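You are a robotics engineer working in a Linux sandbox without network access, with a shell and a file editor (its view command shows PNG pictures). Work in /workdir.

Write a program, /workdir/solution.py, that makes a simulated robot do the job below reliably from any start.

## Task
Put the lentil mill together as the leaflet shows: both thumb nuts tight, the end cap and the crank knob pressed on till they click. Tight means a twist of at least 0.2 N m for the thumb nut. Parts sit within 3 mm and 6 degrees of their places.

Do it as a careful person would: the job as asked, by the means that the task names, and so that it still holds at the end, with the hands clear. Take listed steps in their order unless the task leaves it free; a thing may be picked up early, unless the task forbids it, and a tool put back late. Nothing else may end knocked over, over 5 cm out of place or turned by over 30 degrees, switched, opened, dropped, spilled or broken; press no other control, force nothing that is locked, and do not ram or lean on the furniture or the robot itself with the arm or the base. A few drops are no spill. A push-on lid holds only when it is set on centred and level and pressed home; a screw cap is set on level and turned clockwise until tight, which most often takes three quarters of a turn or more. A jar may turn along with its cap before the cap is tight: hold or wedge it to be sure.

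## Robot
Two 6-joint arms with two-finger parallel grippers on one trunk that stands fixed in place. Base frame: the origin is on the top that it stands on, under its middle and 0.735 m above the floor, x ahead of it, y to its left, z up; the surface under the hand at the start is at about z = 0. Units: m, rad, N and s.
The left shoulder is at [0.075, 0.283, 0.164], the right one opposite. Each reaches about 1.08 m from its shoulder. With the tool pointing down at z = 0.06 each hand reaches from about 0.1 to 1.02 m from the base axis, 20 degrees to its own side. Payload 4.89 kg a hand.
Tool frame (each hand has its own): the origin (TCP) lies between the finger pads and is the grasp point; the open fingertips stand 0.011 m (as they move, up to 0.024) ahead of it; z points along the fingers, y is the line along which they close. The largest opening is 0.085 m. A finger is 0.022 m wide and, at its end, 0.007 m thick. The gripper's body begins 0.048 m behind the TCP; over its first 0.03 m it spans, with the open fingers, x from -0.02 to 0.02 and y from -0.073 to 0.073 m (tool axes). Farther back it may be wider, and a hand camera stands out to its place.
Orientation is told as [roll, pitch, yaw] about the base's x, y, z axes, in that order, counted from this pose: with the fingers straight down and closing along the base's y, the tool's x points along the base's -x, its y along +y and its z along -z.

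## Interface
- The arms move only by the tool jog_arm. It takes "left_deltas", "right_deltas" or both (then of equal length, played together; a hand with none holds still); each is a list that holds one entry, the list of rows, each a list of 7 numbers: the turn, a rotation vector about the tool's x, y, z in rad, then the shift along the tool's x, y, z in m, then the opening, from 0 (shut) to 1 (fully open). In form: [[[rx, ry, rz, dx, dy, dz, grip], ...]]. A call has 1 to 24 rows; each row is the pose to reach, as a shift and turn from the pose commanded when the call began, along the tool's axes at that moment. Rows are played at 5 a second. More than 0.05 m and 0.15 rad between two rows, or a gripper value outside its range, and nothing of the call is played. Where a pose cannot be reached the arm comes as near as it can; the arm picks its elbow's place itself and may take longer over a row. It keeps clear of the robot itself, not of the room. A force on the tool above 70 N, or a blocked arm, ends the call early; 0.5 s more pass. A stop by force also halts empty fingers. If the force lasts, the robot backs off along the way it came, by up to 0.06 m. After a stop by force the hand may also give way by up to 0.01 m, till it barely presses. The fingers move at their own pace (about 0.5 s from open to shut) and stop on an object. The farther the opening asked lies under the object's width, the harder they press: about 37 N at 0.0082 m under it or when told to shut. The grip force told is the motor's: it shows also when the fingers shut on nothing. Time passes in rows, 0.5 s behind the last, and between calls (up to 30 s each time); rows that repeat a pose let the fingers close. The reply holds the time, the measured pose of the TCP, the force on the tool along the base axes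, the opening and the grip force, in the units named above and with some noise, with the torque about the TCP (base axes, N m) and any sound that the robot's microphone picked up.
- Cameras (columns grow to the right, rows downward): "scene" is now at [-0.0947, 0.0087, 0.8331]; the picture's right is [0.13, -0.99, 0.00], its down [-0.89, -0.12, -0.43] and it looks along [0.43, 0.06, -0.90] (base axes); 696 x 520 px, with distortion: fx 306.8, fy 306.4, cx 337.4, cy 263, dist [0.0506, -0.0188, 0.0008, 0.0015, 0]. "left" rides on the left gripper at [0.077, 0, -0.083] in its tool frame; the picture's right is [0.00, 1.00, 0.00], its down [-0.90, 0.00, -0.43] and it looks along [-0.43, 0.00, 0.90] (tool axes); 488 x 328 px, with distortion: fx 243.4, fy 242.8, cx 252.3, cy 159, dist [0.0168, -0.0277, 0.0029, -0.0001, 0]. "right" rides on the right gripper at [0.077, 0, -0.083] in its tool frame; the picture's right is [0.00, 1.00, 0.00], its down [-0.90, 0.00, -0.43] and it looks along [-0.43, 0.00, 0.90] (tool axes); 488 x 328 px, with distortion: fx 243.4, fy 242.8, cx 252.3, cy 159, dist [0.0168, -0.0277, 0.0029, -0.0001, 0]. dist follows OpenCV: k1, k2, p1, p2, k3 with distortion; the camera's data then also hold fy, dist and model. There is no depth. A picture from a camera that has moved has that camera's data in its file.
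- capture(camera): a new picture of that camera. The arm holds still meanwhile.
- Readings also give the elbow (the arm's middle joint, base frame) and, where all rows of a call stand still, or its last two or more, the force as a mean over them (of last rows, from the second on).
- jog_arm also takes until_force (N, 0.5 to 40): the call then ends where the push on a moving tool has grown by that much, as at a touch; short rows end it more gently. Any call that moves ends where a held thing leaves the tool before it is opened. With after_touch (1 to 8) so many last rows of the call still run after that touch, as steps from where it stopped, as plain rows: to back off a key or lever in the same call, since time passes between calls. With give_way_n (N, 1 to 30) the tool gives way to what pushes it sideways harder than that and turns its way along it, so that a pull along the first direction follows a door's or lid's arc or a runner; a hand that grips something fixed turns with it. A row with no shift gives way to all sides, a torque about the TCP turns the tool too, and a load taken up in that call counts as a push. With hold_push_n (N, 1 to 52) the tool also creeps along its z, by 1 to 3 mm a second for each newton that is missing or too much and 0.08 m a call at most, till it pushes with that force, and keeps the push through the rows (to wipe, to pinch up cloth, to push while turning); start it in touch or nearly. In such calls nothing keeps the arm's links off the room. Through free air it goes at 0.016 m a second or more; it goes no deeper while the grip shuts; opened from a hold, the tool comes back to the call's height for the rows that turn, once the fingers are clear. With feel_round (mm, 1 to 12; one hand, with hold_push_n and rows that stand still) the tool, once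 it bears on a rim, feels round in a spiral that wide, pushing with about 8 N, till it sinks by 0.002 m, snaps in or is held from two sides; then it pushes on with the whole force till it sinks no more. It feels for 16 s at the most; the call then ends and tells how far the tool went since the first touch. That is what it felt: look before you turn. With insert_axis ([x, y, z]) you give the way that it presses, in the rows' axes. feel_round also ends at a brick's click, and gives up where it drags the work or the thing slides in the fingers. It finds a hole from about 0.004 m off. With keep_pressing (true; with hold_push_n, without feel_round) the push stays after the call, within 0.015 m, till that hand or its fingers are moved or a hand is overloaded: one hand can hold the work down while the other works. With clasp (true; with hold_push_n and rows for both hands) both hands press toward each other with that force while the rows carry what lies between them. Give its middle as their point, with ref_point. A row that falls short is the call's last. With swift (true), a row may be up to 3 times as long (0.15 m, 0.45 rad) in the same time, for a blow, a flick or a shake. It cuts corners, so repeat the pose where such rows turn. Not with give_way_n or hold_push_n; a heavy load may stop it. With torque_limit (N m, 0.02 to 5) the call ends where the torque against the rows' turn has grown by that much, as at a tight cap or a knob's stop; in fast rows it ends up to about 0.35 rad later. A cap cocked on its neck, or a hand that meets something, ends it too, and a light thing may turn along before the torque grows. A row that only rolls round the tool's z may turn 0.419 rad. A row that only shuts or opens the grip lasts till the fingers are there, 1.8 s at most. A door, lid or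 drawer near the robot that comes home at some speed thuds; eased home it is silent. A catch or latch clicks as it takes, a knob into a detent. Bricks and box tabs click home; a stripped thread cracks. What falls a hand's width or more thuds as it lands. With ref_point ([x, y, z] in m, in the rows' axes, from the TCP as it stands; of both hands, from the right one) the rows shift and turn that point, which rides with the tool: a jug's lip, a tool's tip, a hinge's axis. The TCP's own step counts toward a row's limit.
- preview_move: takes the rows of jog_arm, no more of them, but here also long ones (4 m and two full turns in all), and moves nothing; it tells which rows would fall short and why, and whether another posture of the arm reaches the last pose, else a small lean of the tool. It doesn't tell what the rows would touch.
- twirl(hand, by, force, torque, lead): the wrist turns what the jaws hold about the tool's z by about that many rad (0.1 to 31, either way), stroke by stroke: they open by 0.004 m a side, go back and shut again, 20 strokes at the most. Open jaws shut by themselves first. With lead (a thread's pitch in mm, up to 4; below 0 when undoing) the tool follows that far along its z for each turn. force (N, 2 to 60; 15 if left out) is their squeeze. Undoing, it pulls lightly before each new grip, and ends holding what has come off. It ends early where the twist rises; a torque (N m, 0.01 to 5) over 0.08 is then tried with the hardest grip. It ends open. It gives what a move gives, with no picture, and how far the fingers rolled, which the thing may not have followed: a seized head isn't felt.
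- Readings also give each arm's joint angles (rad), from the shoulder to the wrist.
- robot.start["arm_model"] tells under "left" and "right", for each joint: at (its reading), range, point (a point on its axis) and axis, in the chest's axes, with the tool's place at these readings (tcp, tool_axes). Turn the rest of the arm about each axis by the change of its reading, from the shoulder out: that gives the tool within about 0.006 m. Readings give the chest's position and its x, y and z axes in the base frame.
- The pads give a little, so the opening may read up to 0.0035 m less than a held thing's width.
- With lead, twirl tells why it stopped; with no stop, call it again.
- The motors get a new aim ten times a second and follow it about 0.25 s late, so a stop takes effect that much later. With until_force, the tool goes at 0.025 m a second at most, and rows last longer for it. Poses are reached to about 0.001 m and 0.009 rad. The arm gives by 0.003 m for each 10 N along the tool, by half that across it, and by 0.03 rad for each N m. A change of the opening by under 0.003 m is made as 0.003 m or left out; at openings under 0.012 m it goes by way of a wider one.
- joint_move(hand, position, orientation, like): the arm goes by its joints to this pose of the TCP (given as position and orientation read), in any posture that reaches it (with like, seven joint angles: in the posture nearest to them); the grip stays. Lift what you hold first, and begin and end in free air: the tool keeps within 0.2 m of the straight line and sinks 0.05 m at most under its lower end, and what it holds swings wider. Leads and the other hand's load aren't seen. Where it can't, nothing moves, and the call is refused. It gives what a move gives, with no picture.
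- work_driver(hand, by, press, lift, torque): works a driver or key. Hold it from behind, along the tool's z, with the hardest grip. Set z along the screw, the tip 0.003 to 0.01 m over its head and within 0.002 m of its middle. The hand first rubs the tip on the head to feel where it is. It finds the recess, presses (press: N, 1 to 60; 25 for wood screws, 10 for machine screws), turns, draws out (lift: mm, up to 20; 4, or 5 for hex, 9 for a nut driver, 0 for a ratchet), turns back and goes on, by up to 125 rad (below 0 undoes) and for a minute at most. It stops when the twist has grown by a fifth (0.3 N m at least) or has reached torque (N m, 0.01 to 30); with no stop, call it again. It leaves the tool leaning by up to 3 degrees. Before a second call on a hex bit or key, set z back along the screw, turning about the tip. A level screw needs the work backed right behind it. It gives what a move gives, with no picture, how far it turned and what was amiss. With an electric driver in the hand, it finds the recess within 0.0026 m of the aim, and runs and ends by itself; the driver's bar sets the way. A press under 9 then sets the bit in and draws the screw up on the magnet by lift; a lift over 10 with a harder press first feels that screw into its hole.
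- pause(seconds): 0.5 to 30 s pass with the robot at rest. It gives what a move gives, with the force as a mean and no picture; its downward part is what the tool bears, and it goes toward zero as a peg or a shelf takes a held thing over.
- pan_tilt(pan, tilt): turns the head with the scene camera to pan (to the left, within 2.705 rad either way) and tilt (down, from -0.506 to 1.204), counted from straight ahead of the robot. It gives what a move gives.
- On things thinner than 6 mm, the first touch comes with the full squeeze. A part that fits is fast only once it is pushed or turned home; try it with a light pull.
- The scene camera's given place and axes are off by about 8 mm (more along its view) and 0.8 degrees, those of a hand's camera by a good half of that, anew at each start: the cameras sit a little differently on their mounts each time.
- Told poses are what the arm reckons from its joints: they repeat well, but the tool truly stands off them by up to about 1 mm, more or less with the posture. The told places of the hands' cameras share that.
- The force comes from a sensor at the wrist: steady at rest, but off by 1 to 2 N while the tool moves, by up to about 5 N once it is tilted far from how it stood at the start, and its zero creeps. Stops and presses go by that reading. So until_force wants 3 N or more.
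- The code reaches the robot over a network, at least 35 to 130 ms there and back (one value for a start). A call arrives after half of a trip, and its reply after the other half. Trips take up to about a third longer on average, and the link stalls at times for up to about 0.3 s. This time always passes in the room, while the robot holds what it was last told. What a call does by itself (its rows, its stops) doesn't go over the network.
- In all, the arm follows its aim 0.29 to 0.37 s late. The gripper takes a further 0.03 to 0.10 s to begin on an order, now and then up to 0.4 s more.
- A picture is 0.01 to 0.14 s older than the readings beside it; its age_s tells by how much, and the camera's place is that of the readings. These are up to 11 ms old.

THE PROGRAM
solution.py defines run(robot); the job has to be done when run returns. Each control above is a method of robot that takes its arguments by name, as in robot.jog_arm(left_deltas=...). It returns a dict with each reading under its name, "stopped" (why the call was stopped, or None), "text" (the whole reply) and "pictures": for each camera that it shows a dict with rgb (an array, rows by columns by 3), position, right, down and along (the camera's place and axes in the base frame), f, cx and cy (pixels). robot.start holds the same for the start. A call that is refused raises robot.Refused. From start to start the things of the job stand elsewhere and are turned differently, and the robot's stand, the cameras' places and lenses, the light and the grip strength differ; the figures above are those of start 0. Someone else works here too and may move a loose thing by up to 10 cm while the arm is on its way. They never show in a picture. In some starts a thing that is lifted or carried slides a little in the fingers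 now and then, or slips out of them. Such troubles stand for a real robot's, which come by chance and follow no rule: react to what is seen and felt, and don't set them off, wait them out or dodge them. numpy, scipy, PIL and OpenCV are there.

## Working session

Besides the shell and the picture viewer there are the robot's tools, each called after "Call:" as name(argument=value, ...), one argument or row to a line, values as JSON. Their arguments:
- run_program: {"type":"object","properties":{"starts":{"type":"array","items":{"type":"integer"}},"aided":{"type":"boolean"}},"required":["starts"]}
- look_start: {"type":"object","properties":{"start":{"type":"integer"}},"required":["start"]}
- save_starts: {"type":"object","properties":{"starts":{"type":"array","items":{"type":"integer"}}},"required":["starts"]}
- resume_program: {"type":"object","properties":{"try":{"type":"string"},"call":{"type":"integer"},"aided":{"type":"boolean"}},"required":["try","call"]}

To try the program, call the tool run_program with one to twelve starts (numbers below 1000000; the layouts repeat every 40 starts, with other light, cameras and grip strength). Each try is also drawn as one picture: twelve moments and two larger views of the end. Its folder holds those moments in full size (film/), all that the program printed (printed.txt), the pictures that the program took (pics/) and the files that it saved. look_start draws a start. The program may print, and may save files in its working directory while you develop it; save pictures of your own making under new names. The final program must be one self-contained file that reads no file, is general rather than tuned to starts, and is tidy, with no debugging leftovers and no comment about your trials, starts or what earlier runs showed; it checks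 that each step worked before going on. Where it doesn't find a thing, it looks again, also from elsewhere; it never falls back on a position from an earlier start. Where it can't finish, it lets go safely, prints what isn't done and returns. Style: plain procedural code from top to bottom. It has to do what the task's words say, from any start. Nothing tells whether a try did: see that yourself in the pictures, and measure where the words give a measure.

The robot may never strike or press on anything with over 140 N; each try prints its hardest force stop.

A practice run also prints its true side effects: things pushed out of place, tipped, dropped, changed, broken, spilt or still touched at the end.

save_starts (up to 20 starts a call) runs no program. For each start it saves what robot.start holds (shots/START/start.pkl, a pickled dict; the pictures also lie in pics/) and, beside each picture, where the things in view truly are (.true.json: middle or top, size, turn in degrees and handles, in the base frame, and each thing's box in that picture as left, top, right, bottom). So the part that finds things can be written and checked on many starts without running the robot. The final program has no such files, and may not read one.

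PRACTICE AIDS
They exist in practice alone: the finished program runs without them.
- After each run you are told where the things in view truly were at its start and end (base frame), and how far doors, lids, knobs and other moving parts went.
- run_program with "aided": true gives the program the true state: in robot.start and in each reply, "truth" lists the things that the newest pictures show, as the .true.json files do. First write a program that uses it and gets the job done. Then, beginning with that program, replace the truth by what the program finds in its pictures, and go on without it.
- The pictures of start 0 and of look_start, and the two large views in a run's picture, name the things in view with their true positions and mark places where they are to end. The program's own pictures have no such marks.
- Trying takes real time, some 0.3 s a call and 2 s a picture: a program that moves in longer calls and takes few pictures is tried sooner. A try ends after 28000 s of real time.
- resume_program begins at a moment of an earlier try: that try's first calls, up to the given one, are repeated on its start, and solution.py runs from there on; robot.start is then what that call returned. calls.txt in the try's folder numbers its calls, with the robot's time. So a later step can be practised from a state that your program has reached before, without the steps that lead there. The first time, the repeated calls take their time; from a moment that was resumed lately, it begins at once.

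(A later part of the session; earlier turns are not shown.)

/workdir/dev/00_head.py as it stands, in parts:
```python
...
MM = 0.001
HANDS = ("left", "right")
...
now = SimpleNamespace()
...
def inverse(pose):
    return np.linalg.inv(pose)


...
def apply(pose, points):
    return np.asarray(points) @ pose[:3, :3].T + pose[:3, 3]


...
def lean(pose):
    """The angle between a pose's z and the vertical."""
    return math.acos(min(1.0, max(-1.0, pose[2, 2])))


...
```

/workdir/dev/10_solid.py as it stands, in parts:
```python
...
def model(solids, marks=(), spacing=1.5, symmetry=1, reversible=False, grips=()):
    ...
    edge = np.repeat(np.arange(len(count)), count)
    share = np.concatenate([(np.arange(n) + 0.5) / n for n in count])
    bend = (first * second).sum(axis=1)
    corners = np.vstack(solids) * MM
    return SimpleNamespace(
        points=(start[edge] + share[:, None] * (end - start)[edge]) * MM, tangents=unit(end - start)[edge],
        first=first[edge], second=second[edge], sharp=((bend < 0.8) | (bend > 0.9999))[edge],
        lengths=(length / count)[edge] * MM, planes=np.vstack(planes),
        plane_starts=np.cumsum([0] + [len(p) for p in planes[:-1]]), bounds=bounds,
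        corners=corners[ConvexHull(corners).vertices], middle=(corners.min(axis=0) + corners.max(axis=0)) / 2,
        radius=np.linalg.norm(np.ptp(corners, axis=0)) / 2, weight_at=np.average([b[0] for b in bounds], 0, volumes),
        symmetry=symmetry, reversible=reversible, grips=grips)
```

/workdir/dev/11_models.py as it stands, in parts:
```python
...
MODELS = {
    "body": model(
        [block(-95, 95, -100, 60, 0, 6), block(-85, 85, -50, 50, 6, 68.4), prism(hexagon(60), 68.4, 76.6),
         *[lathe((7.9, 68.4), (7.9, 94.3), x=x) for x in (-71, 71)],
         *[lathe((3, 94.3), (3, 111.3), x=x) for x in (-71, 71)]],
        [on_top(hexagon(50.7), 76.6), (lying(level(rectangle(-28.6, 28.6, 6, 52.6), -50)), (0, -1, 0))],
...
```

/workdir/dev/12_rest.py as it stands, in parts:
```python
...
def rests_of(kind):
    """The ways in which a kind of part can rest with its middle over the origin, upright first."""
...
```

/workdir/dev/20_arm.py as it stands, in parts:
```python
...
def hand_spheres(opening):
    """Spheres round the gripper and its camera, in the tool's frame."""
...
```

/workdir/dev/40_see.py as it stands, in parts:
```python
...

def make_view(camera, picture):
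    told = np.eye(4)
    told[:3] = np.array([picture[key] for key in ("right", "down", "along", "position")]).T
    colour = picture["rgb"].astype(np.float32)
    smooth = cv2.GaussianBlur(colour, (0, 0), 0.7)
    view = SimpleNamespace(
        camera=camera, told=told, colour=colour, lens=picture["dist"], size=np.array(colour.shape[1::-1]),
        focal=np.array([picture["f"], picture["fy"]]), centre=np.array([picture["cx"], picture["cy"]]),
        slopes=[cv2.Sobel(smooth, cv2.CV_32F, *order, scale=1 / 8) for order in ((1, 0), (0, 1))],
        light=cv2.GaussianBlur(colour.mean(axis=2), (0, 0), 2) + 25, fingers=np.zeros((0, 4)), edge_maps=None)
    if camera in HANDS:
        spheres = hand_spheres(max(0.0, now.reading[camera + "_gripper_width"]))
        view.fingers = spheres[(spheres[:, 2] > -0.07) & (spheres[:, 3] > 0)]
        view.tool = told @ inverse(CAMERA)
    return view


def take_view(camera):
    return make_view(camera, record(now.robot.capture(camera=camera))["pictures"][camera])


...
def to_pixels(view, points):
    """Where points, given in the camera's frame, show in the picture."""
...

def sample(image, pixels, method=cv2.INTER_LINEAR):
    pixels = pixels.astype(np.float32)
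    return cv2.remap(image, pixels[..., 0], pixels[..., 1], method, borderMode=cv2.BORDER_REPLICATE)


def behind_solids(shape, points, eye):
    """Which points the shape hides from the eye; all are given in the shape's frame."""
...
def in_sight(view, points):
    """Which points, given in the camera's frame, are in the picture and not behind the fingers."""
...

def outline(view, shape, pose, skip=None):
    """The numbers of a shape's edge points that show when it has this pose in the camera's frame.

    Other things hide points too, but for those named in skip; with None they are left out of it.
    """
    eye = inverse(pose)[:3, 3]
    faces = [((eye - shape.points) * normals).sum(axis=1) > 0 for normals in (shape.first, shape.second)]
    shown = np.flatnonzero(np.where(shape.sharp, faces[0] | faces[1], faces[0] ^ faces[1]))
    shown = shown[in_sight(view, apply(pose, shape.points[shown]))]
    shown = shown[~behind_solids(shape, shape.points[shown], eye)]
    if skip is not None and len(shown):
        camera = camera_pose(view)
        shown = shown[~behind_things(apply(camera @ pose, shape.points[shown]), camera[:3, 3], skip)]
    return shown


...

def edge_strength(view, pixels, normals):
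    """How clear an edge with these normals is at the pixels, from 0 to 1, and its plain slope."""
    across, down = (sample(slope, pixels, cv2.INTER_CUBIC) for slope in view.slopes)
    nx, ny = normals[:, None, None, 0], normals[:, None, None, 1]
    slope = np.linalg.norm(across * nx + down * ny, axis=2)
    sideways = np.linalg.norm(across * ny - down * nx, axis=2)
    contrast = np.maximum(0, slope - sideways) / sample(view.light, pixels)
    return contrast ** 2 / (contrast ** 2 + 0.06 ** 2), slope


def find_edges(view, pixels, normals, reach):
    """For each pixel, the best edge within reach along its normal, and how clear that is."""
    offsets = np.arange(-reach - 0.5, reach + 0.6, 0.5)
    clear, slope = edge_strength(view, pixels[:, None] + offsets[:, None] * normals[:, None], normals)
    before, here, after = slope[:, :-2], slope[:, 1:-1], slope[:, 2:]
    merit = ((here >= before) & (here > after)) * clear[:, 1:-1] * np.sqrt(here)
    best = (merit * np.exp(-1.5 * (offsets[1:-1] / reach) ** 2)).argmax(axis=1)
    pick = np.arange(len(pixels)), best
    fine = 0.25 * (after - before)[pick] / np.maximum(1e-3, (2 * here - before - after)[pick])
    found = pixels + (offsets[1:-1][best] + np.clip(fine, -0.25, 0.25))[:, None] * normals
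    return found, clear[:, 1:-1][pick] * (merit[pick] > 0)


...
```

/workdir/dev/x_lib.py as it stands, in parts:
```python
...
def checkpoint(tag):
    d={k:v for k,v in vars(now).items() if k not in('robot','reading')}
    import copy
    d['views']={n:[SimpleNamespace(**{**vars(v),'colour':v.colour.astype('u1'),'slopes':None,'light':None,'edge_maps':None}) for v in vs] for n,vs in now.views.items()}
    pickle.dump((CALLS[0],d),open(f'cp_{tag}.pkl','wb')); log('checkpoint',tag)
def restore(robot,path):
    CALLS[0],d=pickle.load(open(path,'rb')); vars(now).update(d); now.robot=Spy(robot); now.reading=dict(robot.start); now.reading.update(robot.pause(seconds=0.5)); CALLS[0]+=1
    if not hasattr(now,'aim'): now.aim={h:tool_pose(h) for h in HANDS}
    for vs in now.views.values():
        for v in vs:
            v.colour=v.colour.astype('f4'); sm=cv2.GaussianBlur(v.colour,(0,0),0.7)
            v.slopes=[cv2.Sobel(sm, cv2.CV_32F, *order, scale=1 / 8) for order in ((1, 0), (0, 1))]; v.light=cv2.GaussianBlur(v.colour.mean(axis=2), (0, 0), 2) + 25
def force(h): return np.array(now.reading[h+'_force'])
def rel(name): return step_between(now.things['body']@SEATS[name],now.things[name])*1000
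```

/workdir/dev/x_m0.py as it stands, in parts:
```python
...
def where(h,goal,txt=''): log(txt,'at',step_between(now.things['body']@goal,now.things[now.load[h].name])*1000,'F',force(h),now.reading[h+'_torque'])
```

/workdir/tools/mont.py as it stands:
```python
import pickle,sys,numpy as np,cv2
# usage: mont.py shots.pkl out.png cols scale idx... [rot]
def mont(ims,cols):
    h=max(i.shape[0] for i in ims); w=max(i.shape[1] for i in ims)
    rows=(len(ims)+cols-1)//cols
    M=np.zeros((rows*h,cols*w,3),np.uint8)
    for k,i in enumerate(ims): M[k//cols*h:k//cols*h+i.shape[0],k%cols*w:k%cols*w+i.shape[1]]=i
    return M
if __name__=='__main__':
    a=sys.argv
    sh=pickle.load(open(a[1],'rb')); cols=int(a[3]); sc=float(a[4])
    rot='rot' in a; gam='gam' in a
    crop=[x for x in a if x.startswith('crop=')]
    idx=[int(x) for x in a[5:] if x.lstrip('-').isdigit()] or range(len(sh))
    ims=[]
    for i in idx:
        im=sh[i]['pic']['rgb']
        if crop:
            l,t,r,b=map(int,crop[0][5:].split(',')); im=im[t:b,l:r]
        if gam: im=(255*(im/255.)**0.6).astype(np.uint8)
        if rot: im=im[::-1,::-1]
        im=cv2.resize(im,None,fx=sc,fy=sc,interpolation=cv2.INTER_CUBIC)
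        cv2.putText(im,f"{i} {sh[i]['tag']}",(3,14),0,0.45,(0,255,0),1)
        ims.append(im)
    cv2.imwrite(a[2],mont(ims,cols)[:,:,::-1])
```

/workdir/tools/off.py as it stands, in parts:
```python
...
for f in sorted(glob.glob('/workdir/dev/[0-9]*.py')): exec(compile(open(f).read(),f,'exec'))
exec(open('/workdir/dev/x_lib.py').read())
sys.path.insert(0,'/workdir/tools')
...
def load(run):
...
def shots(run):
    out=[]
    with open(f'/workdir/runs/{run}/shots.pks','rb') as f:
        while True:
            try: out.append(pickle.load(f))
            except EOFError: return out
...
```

View /workdir/pics/a.png

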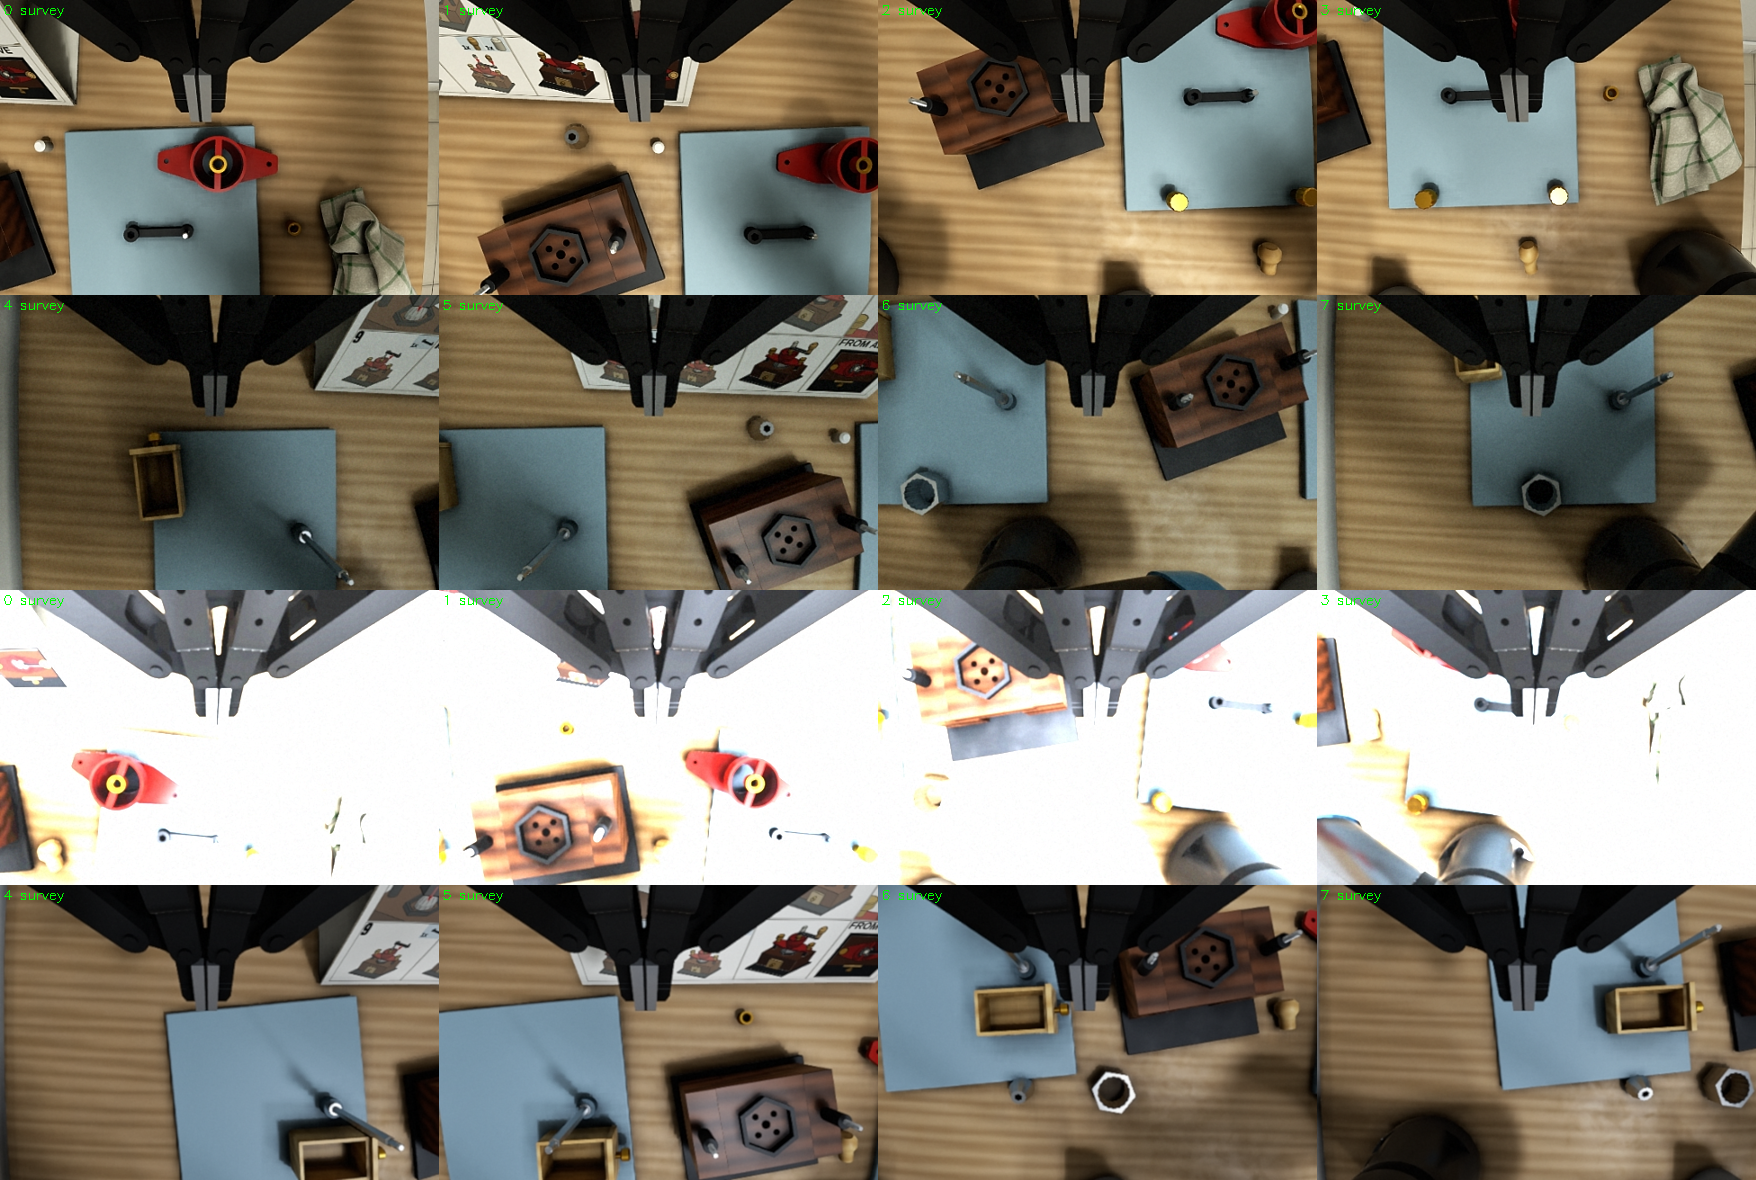

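```bash
cd /workdir && cat > tools/t6.py <<'EOF'
import pickle,glob,numpy as np,cv2,sys
sys.path.insert(0,'tools')
from mont import mont
for r in sorted(glob.glob('runs/010_*')+glob.glob('runs/009_*')):
    sh=pickle.load(open(r+'/shots.pkl','rb'))
    print(r,[(s['cam'][0],int(np.median(s['pic']['rgb'])),int(100*(s['pic']['rgb'].min(2)>245).mean())) for s in sh[:12]])
ims=[]
for n in range(40):
    s=pickle.load(open(f'shots/{n}/start.pkl','rb'))
    im=np.hstack([cv2.resize(s['pictures'][c]['rgb'],(170,114),interpolation=cv2.INTER_AREA)[::-1,::-1] for c in('left','right')]).copy()
    cv2.putText(im,str(n),(2,14),0,0.5,(0,255,0),1); ims.append(im)
cv2.imwrite('pics/a.png',mont(ims,5)[:,:,::-1])
print(s['pictures']['left'].keys())
EOF
python3 tools/t6.py
```

```text
runs/009_start2 [('s', 123, 0), ('l', 101, 0), ('l', 115, 0), ('l', 88, 0), ('l', 87, 0), ('l', 70, 0), ('l', 77, 0), ('r', 82, 0), ('r', 85, 0), ('r', 99, 0), ('r', 110, 0), ('r', 112, 0)]
runs/009_start20 [('s', 131, 0), ('l', 99, 0), ('l', 129, 0), ('l', 100, 0), ('l', 102, 0), ('l', 82, 0), ('l', 99, 0), ('r', 89, 0), ('r', 74, 0), ('r', 101, 0), ('r', 104, 0), ('r', 124, 0)]
runs/010_start14 [('r', 113, 0), ('r', 102, 0), ('r', 113, 0), ('r', 125, 0), ('l', 80, 0), ('l', 98, 0), ('l', 104, 0), ('l', 75, 0)]
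runs/010_start16 [('r', 98, 0), ('r', 99, 0), ('r', 109, 0), ('r', 121, 0), ('l', 67, 0), ('l', 83, 0), ('l', 82, 0), ('l', 75, 0)]
runs/010_start22 [('r', 124, 0), ('r', 95, 0), ('r', 108, 0), ('r', 134, 0), ('l', 110, 0), ('l', 118, 0), ('l', 105, 0), ('l', 109, 0)]
runs/010_start24 [('r', 106, 0), ('r', 96, 0), ('r', 102, 0), ('r', 140, 0), ('l', 117, 0), ('l', 130, 0), ('l', 129, 0), ('l', 95, 0)]
runs/010_start25 [('r', 123, 0), ('r', 116, 0), ('r', 127, 0), ('r', 130, 0), ('l', 91, 0), ('l', 116, 0), ('l', 101, 0), ('l', 93, 0)]
runs/010_start28 [('r', 105, 0), ('r', 94, 0), ('r', 82, 0), ('r', 105, 0), ('l', 106, 0), ('l', 117, 0), ('l', 94, 0), ('l', 86, 0)]
runs/010_start34 [('r', 254, 69), ('r', 254, 59), ('r', 254, 60), ('r', 254, 64), ('l', 100, 0), ('l', 111, 0), ('l', 90, 0), ('l', 93, 0)]
runs/010_start39 [('r', 89, 0), ('r', 73, 0), ('r', 66, 0), ('r', 107, 0), ('l', 103, 0), ('l', 101, 0), ('l', 76, 0), ('l', 99, 0)]
dict_keys(['position', 'right', 'down', 'along', 'f', 'cx', 'cy', 'fy', 'dist', 'model', 'age_s', 'rgb'])
```

View /workdir/pics/a.png

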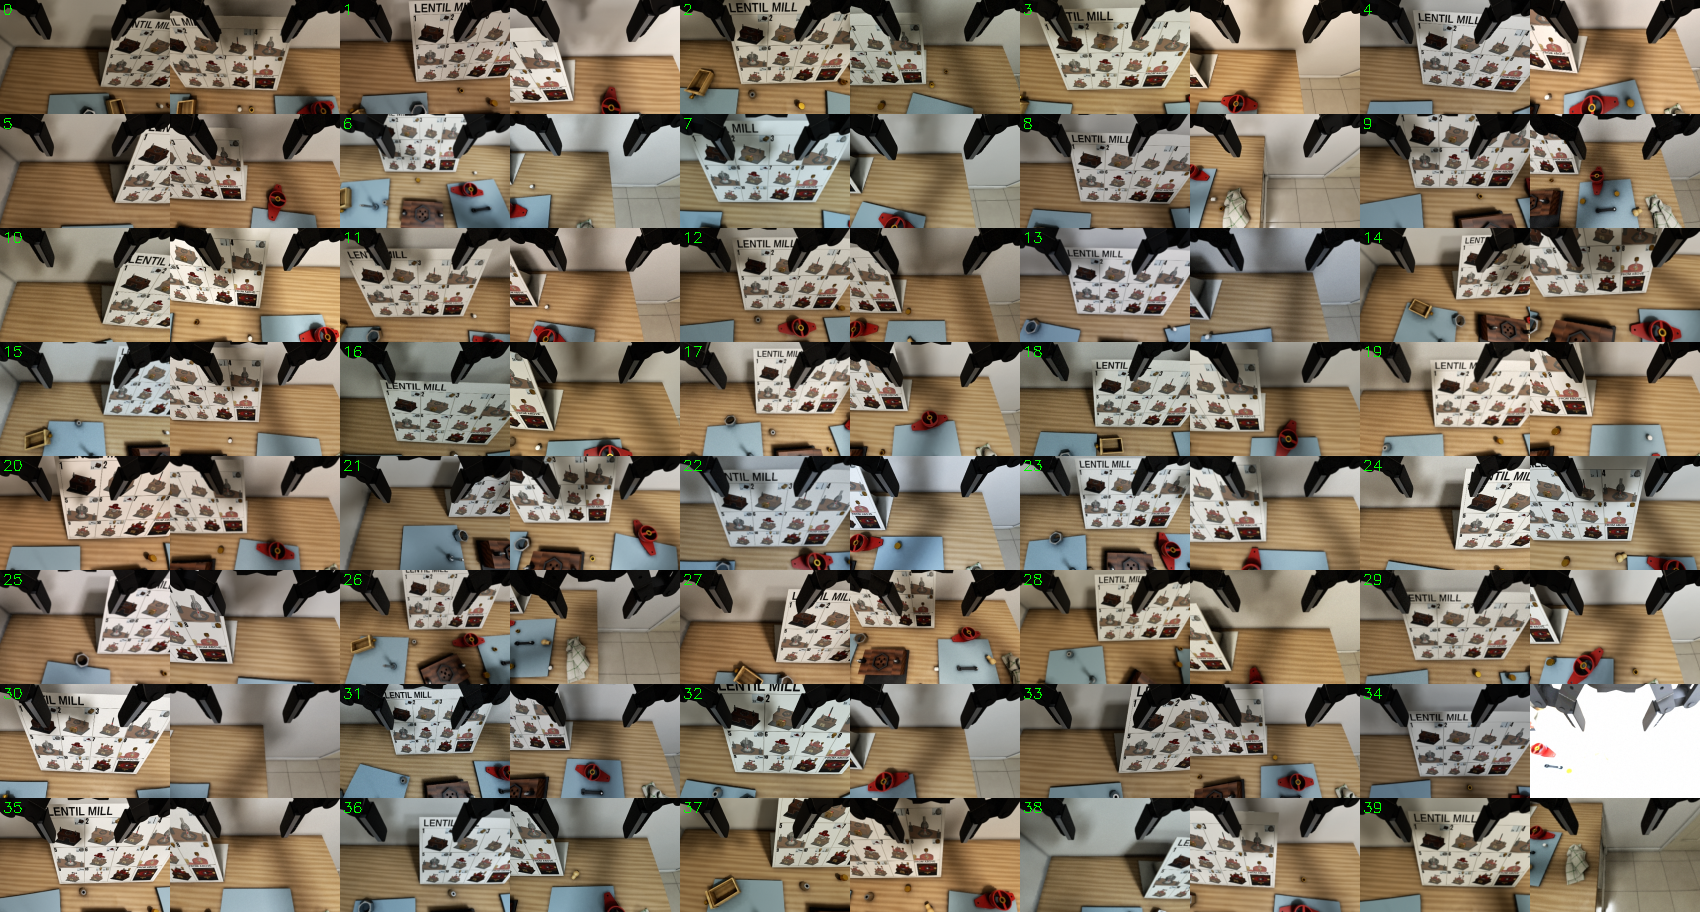

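Call:
save_starts(
  starts=[74,114,154,41,42,43,44,45,46,47,48,49,50,51,52,53,54,55,56,57],
)

```text
shots/74: start.pkl, pics/000_scene.true.json, pics/000_right.true.json, pics/000_left.true.json
shots/114: start.pkl, pics/000_scene.true.json, pics/000_right.true.json, pics/000_left.true.json
shots/154: start.pkl, pics/000_scene.true.json, pics/000_right.true.json, pics/000_left.true.json
shots/41: start.pkl, pics/000_scene.true.json, pics/000_right.true.json, pics/000_left.true.json
shots/42: start.pkl, pics/000_scene.true.json, pics/000_right.true.json, pics/000_left.true.json
shots/43: start.pkl, pics/000_scene.true.json, pics/000_right.true.json, pics/000_left.true.json
shots/44: start.pkl, pics/000_scene.true.json, pics/000_right.true.json, pics/000_left.true.json
shots/45: start.pkl, pics/000_scene.true.json, pics/000_right.true.json, pics/000_left.true.json
shots/46: start.pkl, pics/000_scene.true.json, pics/000_right.true.json, pics/000_left.true.json
shots/47: start.pkl, pics/000_scene.true.json, pics/000_right.true.json, pics/000_left.true.json
shots/48: start.pkl, pics/000_scene.true.json, pics/000_right.true.json, pics/000_left.true.json
shots/49: start.pkl, pics/000_scene.true.json, pics/000_right.true.json, pics/000_left.true.json
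shots/50: start.pkl, pics/000_scene.true.json, pics/000_right.true.json, pics/000_left.true.json
shots/51: start.pkl, pics/000_scene.true.json, pics/000_right.true.json, pics/000_left.true.json
shots/52: start.pkl, pics/000_scene.true.json, pics/000_right.true.json, pics/000_left.true.json
shots/53: start.pkl, pics/000_scene.true.json, pics/000_right.true.json, pics/000_left.true.json
shots/54: start.pkl, pics/000_scene.true.json, pics/000_right.true.json, pics/000_left.true.json
shots/55: start.pkl, pics/000_scene.true.json, pics/000_right.true.json, pics/000_left.true.json
shots/56: start.pkl, pics/000_scene.true.json, pics/000_right.true.json, pics/000_left.true.json
shots/57: start.pkl, pics/000_scene.true.json, pics/000_right.true.json, pics/000_left.true.json
```

```bash
cd /workdir && python3 -c "
import pickle,glob,numpy as np
for n in [34,74,114,154]+list(range(41,58)):
    s=pickle.load(open(f'shots/{n}/start.pkl','rb'))
    print(n,[(int(np.median(s['pictures'][c]['rgb'])),int(100*(s['pictures'][c]['rgb'].min(2)>245).mean())) for c in('scene','left','right')],s['right_position'],s['left_position'])
"
```

```text
34 [(129, 0), (101, 0), (254, 81)] [0.3052, -0.7452, 0.3664] [0.561, 0.0232, 0.3602]
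74 [(122, 0), (101, 0), (116, 0)] [0.4277, -0.4161, 0.3598] [0.3881, -0.0123, 0.3548]
114 [(145, 0), (137, 0), (116, 0)] [0.453, -0.4261, 0.3145] [0.5604, -0.0281, 0.3459]
154 [(145, 0), (117, 0), (125, 0)] [0.4609, -0.4192, 0.2875] [0.3858, -0.0448, 0.3663]
41 [(161, 0), (100, 0), (114, 0)] [0.5371, -0.1623, 0.3704] [0.5087, 0.2374, 0.353]
42 [(147, 0), (108, 0), (128, 0)] [0.5282, -0.189, 0.3037] [0.5232, 0.2033, 0.2877]
43 [(150, 0), (126, 0), (141, 0)] [0.5148, -0.4036, 0.2708] [0.5524, 0.0937, 0.3373]
44 [(131, 0), (95, 0), (105, 0)] [0.5918, -0.5135, 0.3739] [0.4657, 0.0925, 0.3611]
45 [(167, 1), (90, 0), (116, 0)] [0.553, -0.0888, 0.3616] [0.5847, 0.5183, 0.3545]
46 [(129, 0), (123, 0), (143, 0)] [0.3811, -0.4941, 0.3288] [0.5603, 0.03, 0.3626]
47 [(151, 0), (124, 0), (137, 0)] [0.3168, -0.7778, 0.2672] [0.3881, -0.014, 0.3723]
48 [(134, 1), (135, 10), (120, 0)] [0.3811, -0.4835, 0.295] [0.3865, -0.038, 0.3651]
49 [(143, 0), (148, 0), (152, 0)] [0.3155, -0.7432, 0.3724] [0.5606, -0.0262, 0.3469]
50 [(156, 0), (125, 0), (121, 0)] [0.5388, -0.2717, 0.2945] [0.5475, 0.1226, 0.3488]
51 [(119, 0), (117, 0), (108, 0)] [0.5717, -0.5559, 0.3607] [0.6399, 0.0963, 0.2887]
52 [(132, 0), (122, 0), (113, 0)] [0.529, -0.1863, 0.3713] [0.4826, 0.2862, 0.3646]
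53 [(143, 0), (128, 0), (141, 0)] [0.5065, -0.353, 0.2769] [0.5304, 0.1842, 0.3418]
54 [(146, 0), (121, 2), (117, 0)] [0.3885, 0.0164, 0.3466] [0.4976, 0.5656, 0.2833]
55 [(149, 0), (138, 0), (143, 0)] [0.5915, -0.2473, 0.3526] [0.5212, 0.3104, 0.306]
56 [(148, 0), (129, 0), (140, 0)] [0.5603, -0.2062, 0.3733] [0.4982, 0.2596, 0.3238]
57 [(136, 0), (93, 0), (116, 0)] [0.5718, -0.4927, 0.3] [0.5565, 0.071, 0.3334]
```

```bash
cd /workdir && python3 -c "
import json,glob,pickle
for n in [1,41,34,74,114,154,5,45,11,51,14,54]:
    T={}
    for f in glob.glob(f'shots/{n}/pics/*.true.json'):
        for t in json.load(open(f))['things']:
            if 'size' in t: T[t['name']]=t
    s=pickle.load(open(f'shots/{n}/start.pkl','rb'))
    print(n,[(k[-6:],T[k]['centre'][:2],T[k]['yaw']) for k in('mill body','lentil mill leaflet','mill hopper','wooden crank knob') if k in T],s['head pan, tilt'])
"
```

```text
1 [('l body', [0.306, -0.01], -88.0), ('eaflet', [0.62, 0.026], -87.0), ('hopper', [0.51, -0.337], -14.0), ('k knob', [0.15, -0.197], 126.0)] [-0.023, 1.084]
41 [('l body', [0.306, -0.01], -88.0), ('eaflet', [0.62, 0.026], -87.0), ('hopper', [0.51, -0.337], -14.0), ('k knob', [0.15, -0.197], 126.0)] [-0.072, 1.068]
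34 [('l body', [0.319, -0.108], -81.0), ('eaflet', [0.611, -0.087], -90.0), ('hopper', [0.393, -0.36], -109.0), ('k knob', [0.281, -0.25], -61.0)] [-0.614, 1.201]
74 [('l body', [0.319, -0.108], -81.0), ('eaflet', [0.611, -0.087], -90.0), ('hopper', [0.393, -0.36], -109.0), ('k knob', [0.281, -0.25], -61.0)] [-0.332, 1.105]
114 [('l body', [0.319, -0.108], -81.0), ('eaflet', [0.611, -0.087], -90.0), ('hopper', [0.393, -0.36], -109.0), ('k knob', [0.281, -0.25], -61.0)] [-0.325, 1.11]
154 [('l body', [0.319, -0.108], -81.0), ('eaflet', [0.611, -0.087], -90.0), ('hopper', [0.393, -0.36], -109.0), ('k knob', [0.281, -0.25], -61.0)] [-0.361, 1.101]
5 [('l body', [0.324, 0.102], -104.0), ('eaflet', [0.63, 0.107], -92.0), ('hopper', [0.529, -0.238], 161.0), ('k knob', [0.198, -0.284], 76.0)] [0.241, 1.073]
45 [('l body', [0.324, 0.102], -104.0), ('eaflet', [0.63, 0.107], -92.0), ('hopper', [0.529, -0.238], 161.0), ('k knob', [0.198, -0.284], 76.0)] [0.094, 1.089]
11 [('l body', [0.283, -0.022], -90.0), ('eaflet', [0.623, -0.004], -90.0), ('hopper', [0.399, -0.309], -116.0), ('k knob', [0.209, -0.273], -112.0)] [-0.119, 1.056]
51 [('l body', [0.283, -0.022], -90.0), ('eaflet', [0.623, -0.004], -90.0), ('hopper', [0.399, -0.309], -116.0), ('k knob', [0.209, -0.273], -112.0)] [-0.182, 1.133]
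14 [('l body', [0.33, 0.189], -99.0), ('eaflet', [0.609, 0.172], -87.0), ('hopper', [0.379, -0.049], 85.0), ('k knob', [0.19, -0.236], 142.0)] [0.351, 1.084]
54 [('l body', [0.33, 0.189], -99.0), ('eaflet', [0.609, 0.172], -87.0), ('hopper', [0.379, -0.049], 85.0), ('k knob', [0.19, -0.236], 142.0)] [0.536, 1.105]
```

```bash
cd /workdir
python3 - <<'EOF'
import re
s=open('dev/10_solid.py').read()
s=s.replace("plane_starts=np.cumsum([0] + [len(p) for p in planes[:-1]]), bounds=bounds,","plane_starts=np.cumsum([0] + [len(p) for p in planes[:-1]]), bounds=bounds, solids=[s * MM for s in solids],")
open('dev/10_solid.py','w').write(s)
s=open('dev/40_see.py').read()
old=s[s.index('def make_view'):s.index('def take_view')]
new='''def shading(colour):
    """A picture's slopes along its rows and down its columns, and its local brightness."""
    smooth = cv2.GaussianBlur(colour, (0, 0), 0.7)
    across, down = (cv2.Sobel(smooth, cv2.CV_32F, *order, scale=1 / 8) for order in ((1, 0), (0, 1)))
    return across, down, cv2.GaussianBlur(colour.mean(axis=2), (0, 0), 2) + 25


def make_view(camera, picture):
    told = np.eye(4)
    told[:3] = np.array([picture[key] for key in ("right", "down", "along", "position")]).T
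    colour = picture["rgb"].astype(np.float32)
    view = SimpleNamespace(
        camera=camera, told=told, colour=colour, lens=picture["dist"], size=np.array(colour.shape[1::-1]),
        focal=np.array([picture["f"], picture["fy"]]), centre=np.array([picture["cx"], picture["cy"]]),
        shading=shading(colour), fingers=np.zeros((0, 4)))
    if camera in HANDS:
        spheres = hand_spheres(max(0.0, now.reading[camera + "_gripper_width"]))
        view.fingers = spheres[(spheres[:, 2] > -0.07) & (spheres[:, 3] > 0)]
    return view


'''
s=s.replace(old,new)
old=s[s.index('def outline('):s.index('    if skip is not None and len(shown)')]
new='''def facing(shape, eye):
    """The numbers of the edge points that show from an eye, given in the shape's frame."""
    faces = [((eye - shape.points) * normals).sum(axis=1) > 0 for normals in (shape.first, shape.second)]
    shown = np.flatnonzero(np.where(shape.sharp, faces[0] | faces[1], faces[0] ^ faces[1]))
    return shown[~behind_solids(shape, shape.points[shown], eye)]


def outline(view, shape, pose, skip=None):
    """The numbers of a shape's edge points that show when it has this pose in the camera's frame.

    Other things hide points too, but for those named in skip; with None they are left out of it.
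    """
    shown = facing(shape, inverse(pose)[:3, 3])
    shown = shown[in_sight(view, apply(pose, shape.points[shown]))]
'''
s=s.replace(old,new)
old=s[s.index('def edge_strength'):s.index('def find_edges')]
new='''def edge_strength(across, down, light, nx, ny):
    """How clear an edge with the normal (nx, ny) is in a shading, from 0 to 1, and its slope."""
    slope = np.linalg.norm(across * nx + down * ny, axis=2)
    sideways = np.linalg.norm(across * ny - down * nx, axis=2)
    contrast = np.maximum(0, slope - sideways) / light
    return contrast ** 2 / (contrast ** 2 + 0.06 ** 2), slope


'''
s=s.replace(old,new)
s=s.replace('''    clear, slope = edge_strength(view, pixels[:, None] + offsets[:, None] * normals[:, None], normals)
''','''    lines = pixels[:, None] + offsets[:, None] * normals[:, None]
    clear, slope = edge_strength(*(sample(image, lines) for image in view.shading), *normals.T[..., None, None])
''')
s=s.replace('''def sample(image, pixels, method=cv2.INTER_LINEAR):
    pixels = pixels.astype(np.float32)
    return cv2.remap(image, pixels[..., 0], pixels[..., 1], method, borderMode=cv2.BORDER_REPLICATE)
''','''def sight_lines(view, pixels):
    """The directions, in the camera's frame, in which it sees these pixels."""
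    lines = np.c_[(pixels - view.centre) / view.focal, np.ones(len(pixels))]
    for _ in range(4):
        lines[:, :2] += (pixels - to_pixels(view, lines)) / view.focal
    return lines


def sample(image, pixels):
    pixels = pixels.astype(np.float32)
    return cv2.remap(image, pixels[..., 0], pixels[..., 1], cv2.INTER_CUBIC, borderMode=cv2.BORDER_REPLICATE)
''')
open('dev/40_see.py','w').write(s)
s=open('dev/x_lib.py').read()
s=s.replace("'slopes':None,'light':None,'edge_maps':None","'shading':None")
a=s.index("            v.colour=v.colour.astype('f4'); sm=");b=s.index("def force(h)")
s=s[:a]+"            v.colour=v.colour.astype('f4'); v.shading=shading(v.colour)\n"+s[b:]
open('dev/x_lib.py','w').write(s)
EOF
cat > tools/t7.py <<'EOF'
exec(open('/workdir/tools/off.py').read())
for k in MODELS:
    print(k,[(round(math.degrees(lean(r))),round(math.degrees(math.atan2(r[2,1],r[2,0]))),round(apply(r,MODELS[k].middle)[2]*1000)) for r in rests_of(k)],MODELS[k].weight_at*1000)
EOF
python3 tools/t7.py
```

```text
body [(0, 0, 56), (99, -90, 71), (138, -90, 57), (138, 90, 30), (99, 0, 86), (99, -180, 86), (180, 0, 56)] [-0.   -2.85 33.43]
drawer [(0, 0, 21), (90, 90, 57), (90, -1, 29), (90, -179, 29), (176, -90, 19), (90, -90, 57)] [ 0.   39.19 18.32]
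spindle [(0, 0, 61), (92, 157, 7), (180, 180, 61)] [ 0.    0.   57.33]
cone [(0, 0, 12), (116, 52, 14), (180, 0, 12)] [ 0.   0.  11.6]
ring [(0, 0, 13), (90, 120, 25)] [ 0.  0. 13.]
hopper [(0, 0, 22), (78, -90, 32), (180, -180, 22), (124, 52, 40), (124, -53, 40)] [ 0.    0.   19.23]
nut [(0, 0, 13), (70, 52, 11), (90, 68, 12), (122, 112, 16), (180, 180, 13)] [ 0.    0.   16.75]
sleeve [(0, 0, 6), (90, 112, 9)] [0. 0. 6.]
crank [(0, 0, 10), (90, 91, 10), (90, -91, 10), (174, 7, 7)] [33.65  0.    4.78]
knob [(0, 0, 20), (79, 97, 12), (180, 180, 20)] [ 0.    0.   21.92]
cap [(0, 0, 10), (90, 172, 8), (135, -67, 10), (180, -180, 10)] [0.  0.  9.5]
holder [(0, 0, 8), (90, 67, 13), (180, 0, 8)] [0.  0.  7.5]
board [(0, 0, 5), (180, -180, 5), (90, -180, 135), (90, 90, 150)] [0. 0. 5.]
leaflet [(0, 0, 132), (117, 90, 26), (103, -90, 65), (90, 0, 210), (90, 180, 210)] [  0.   96.5 132.5]
```

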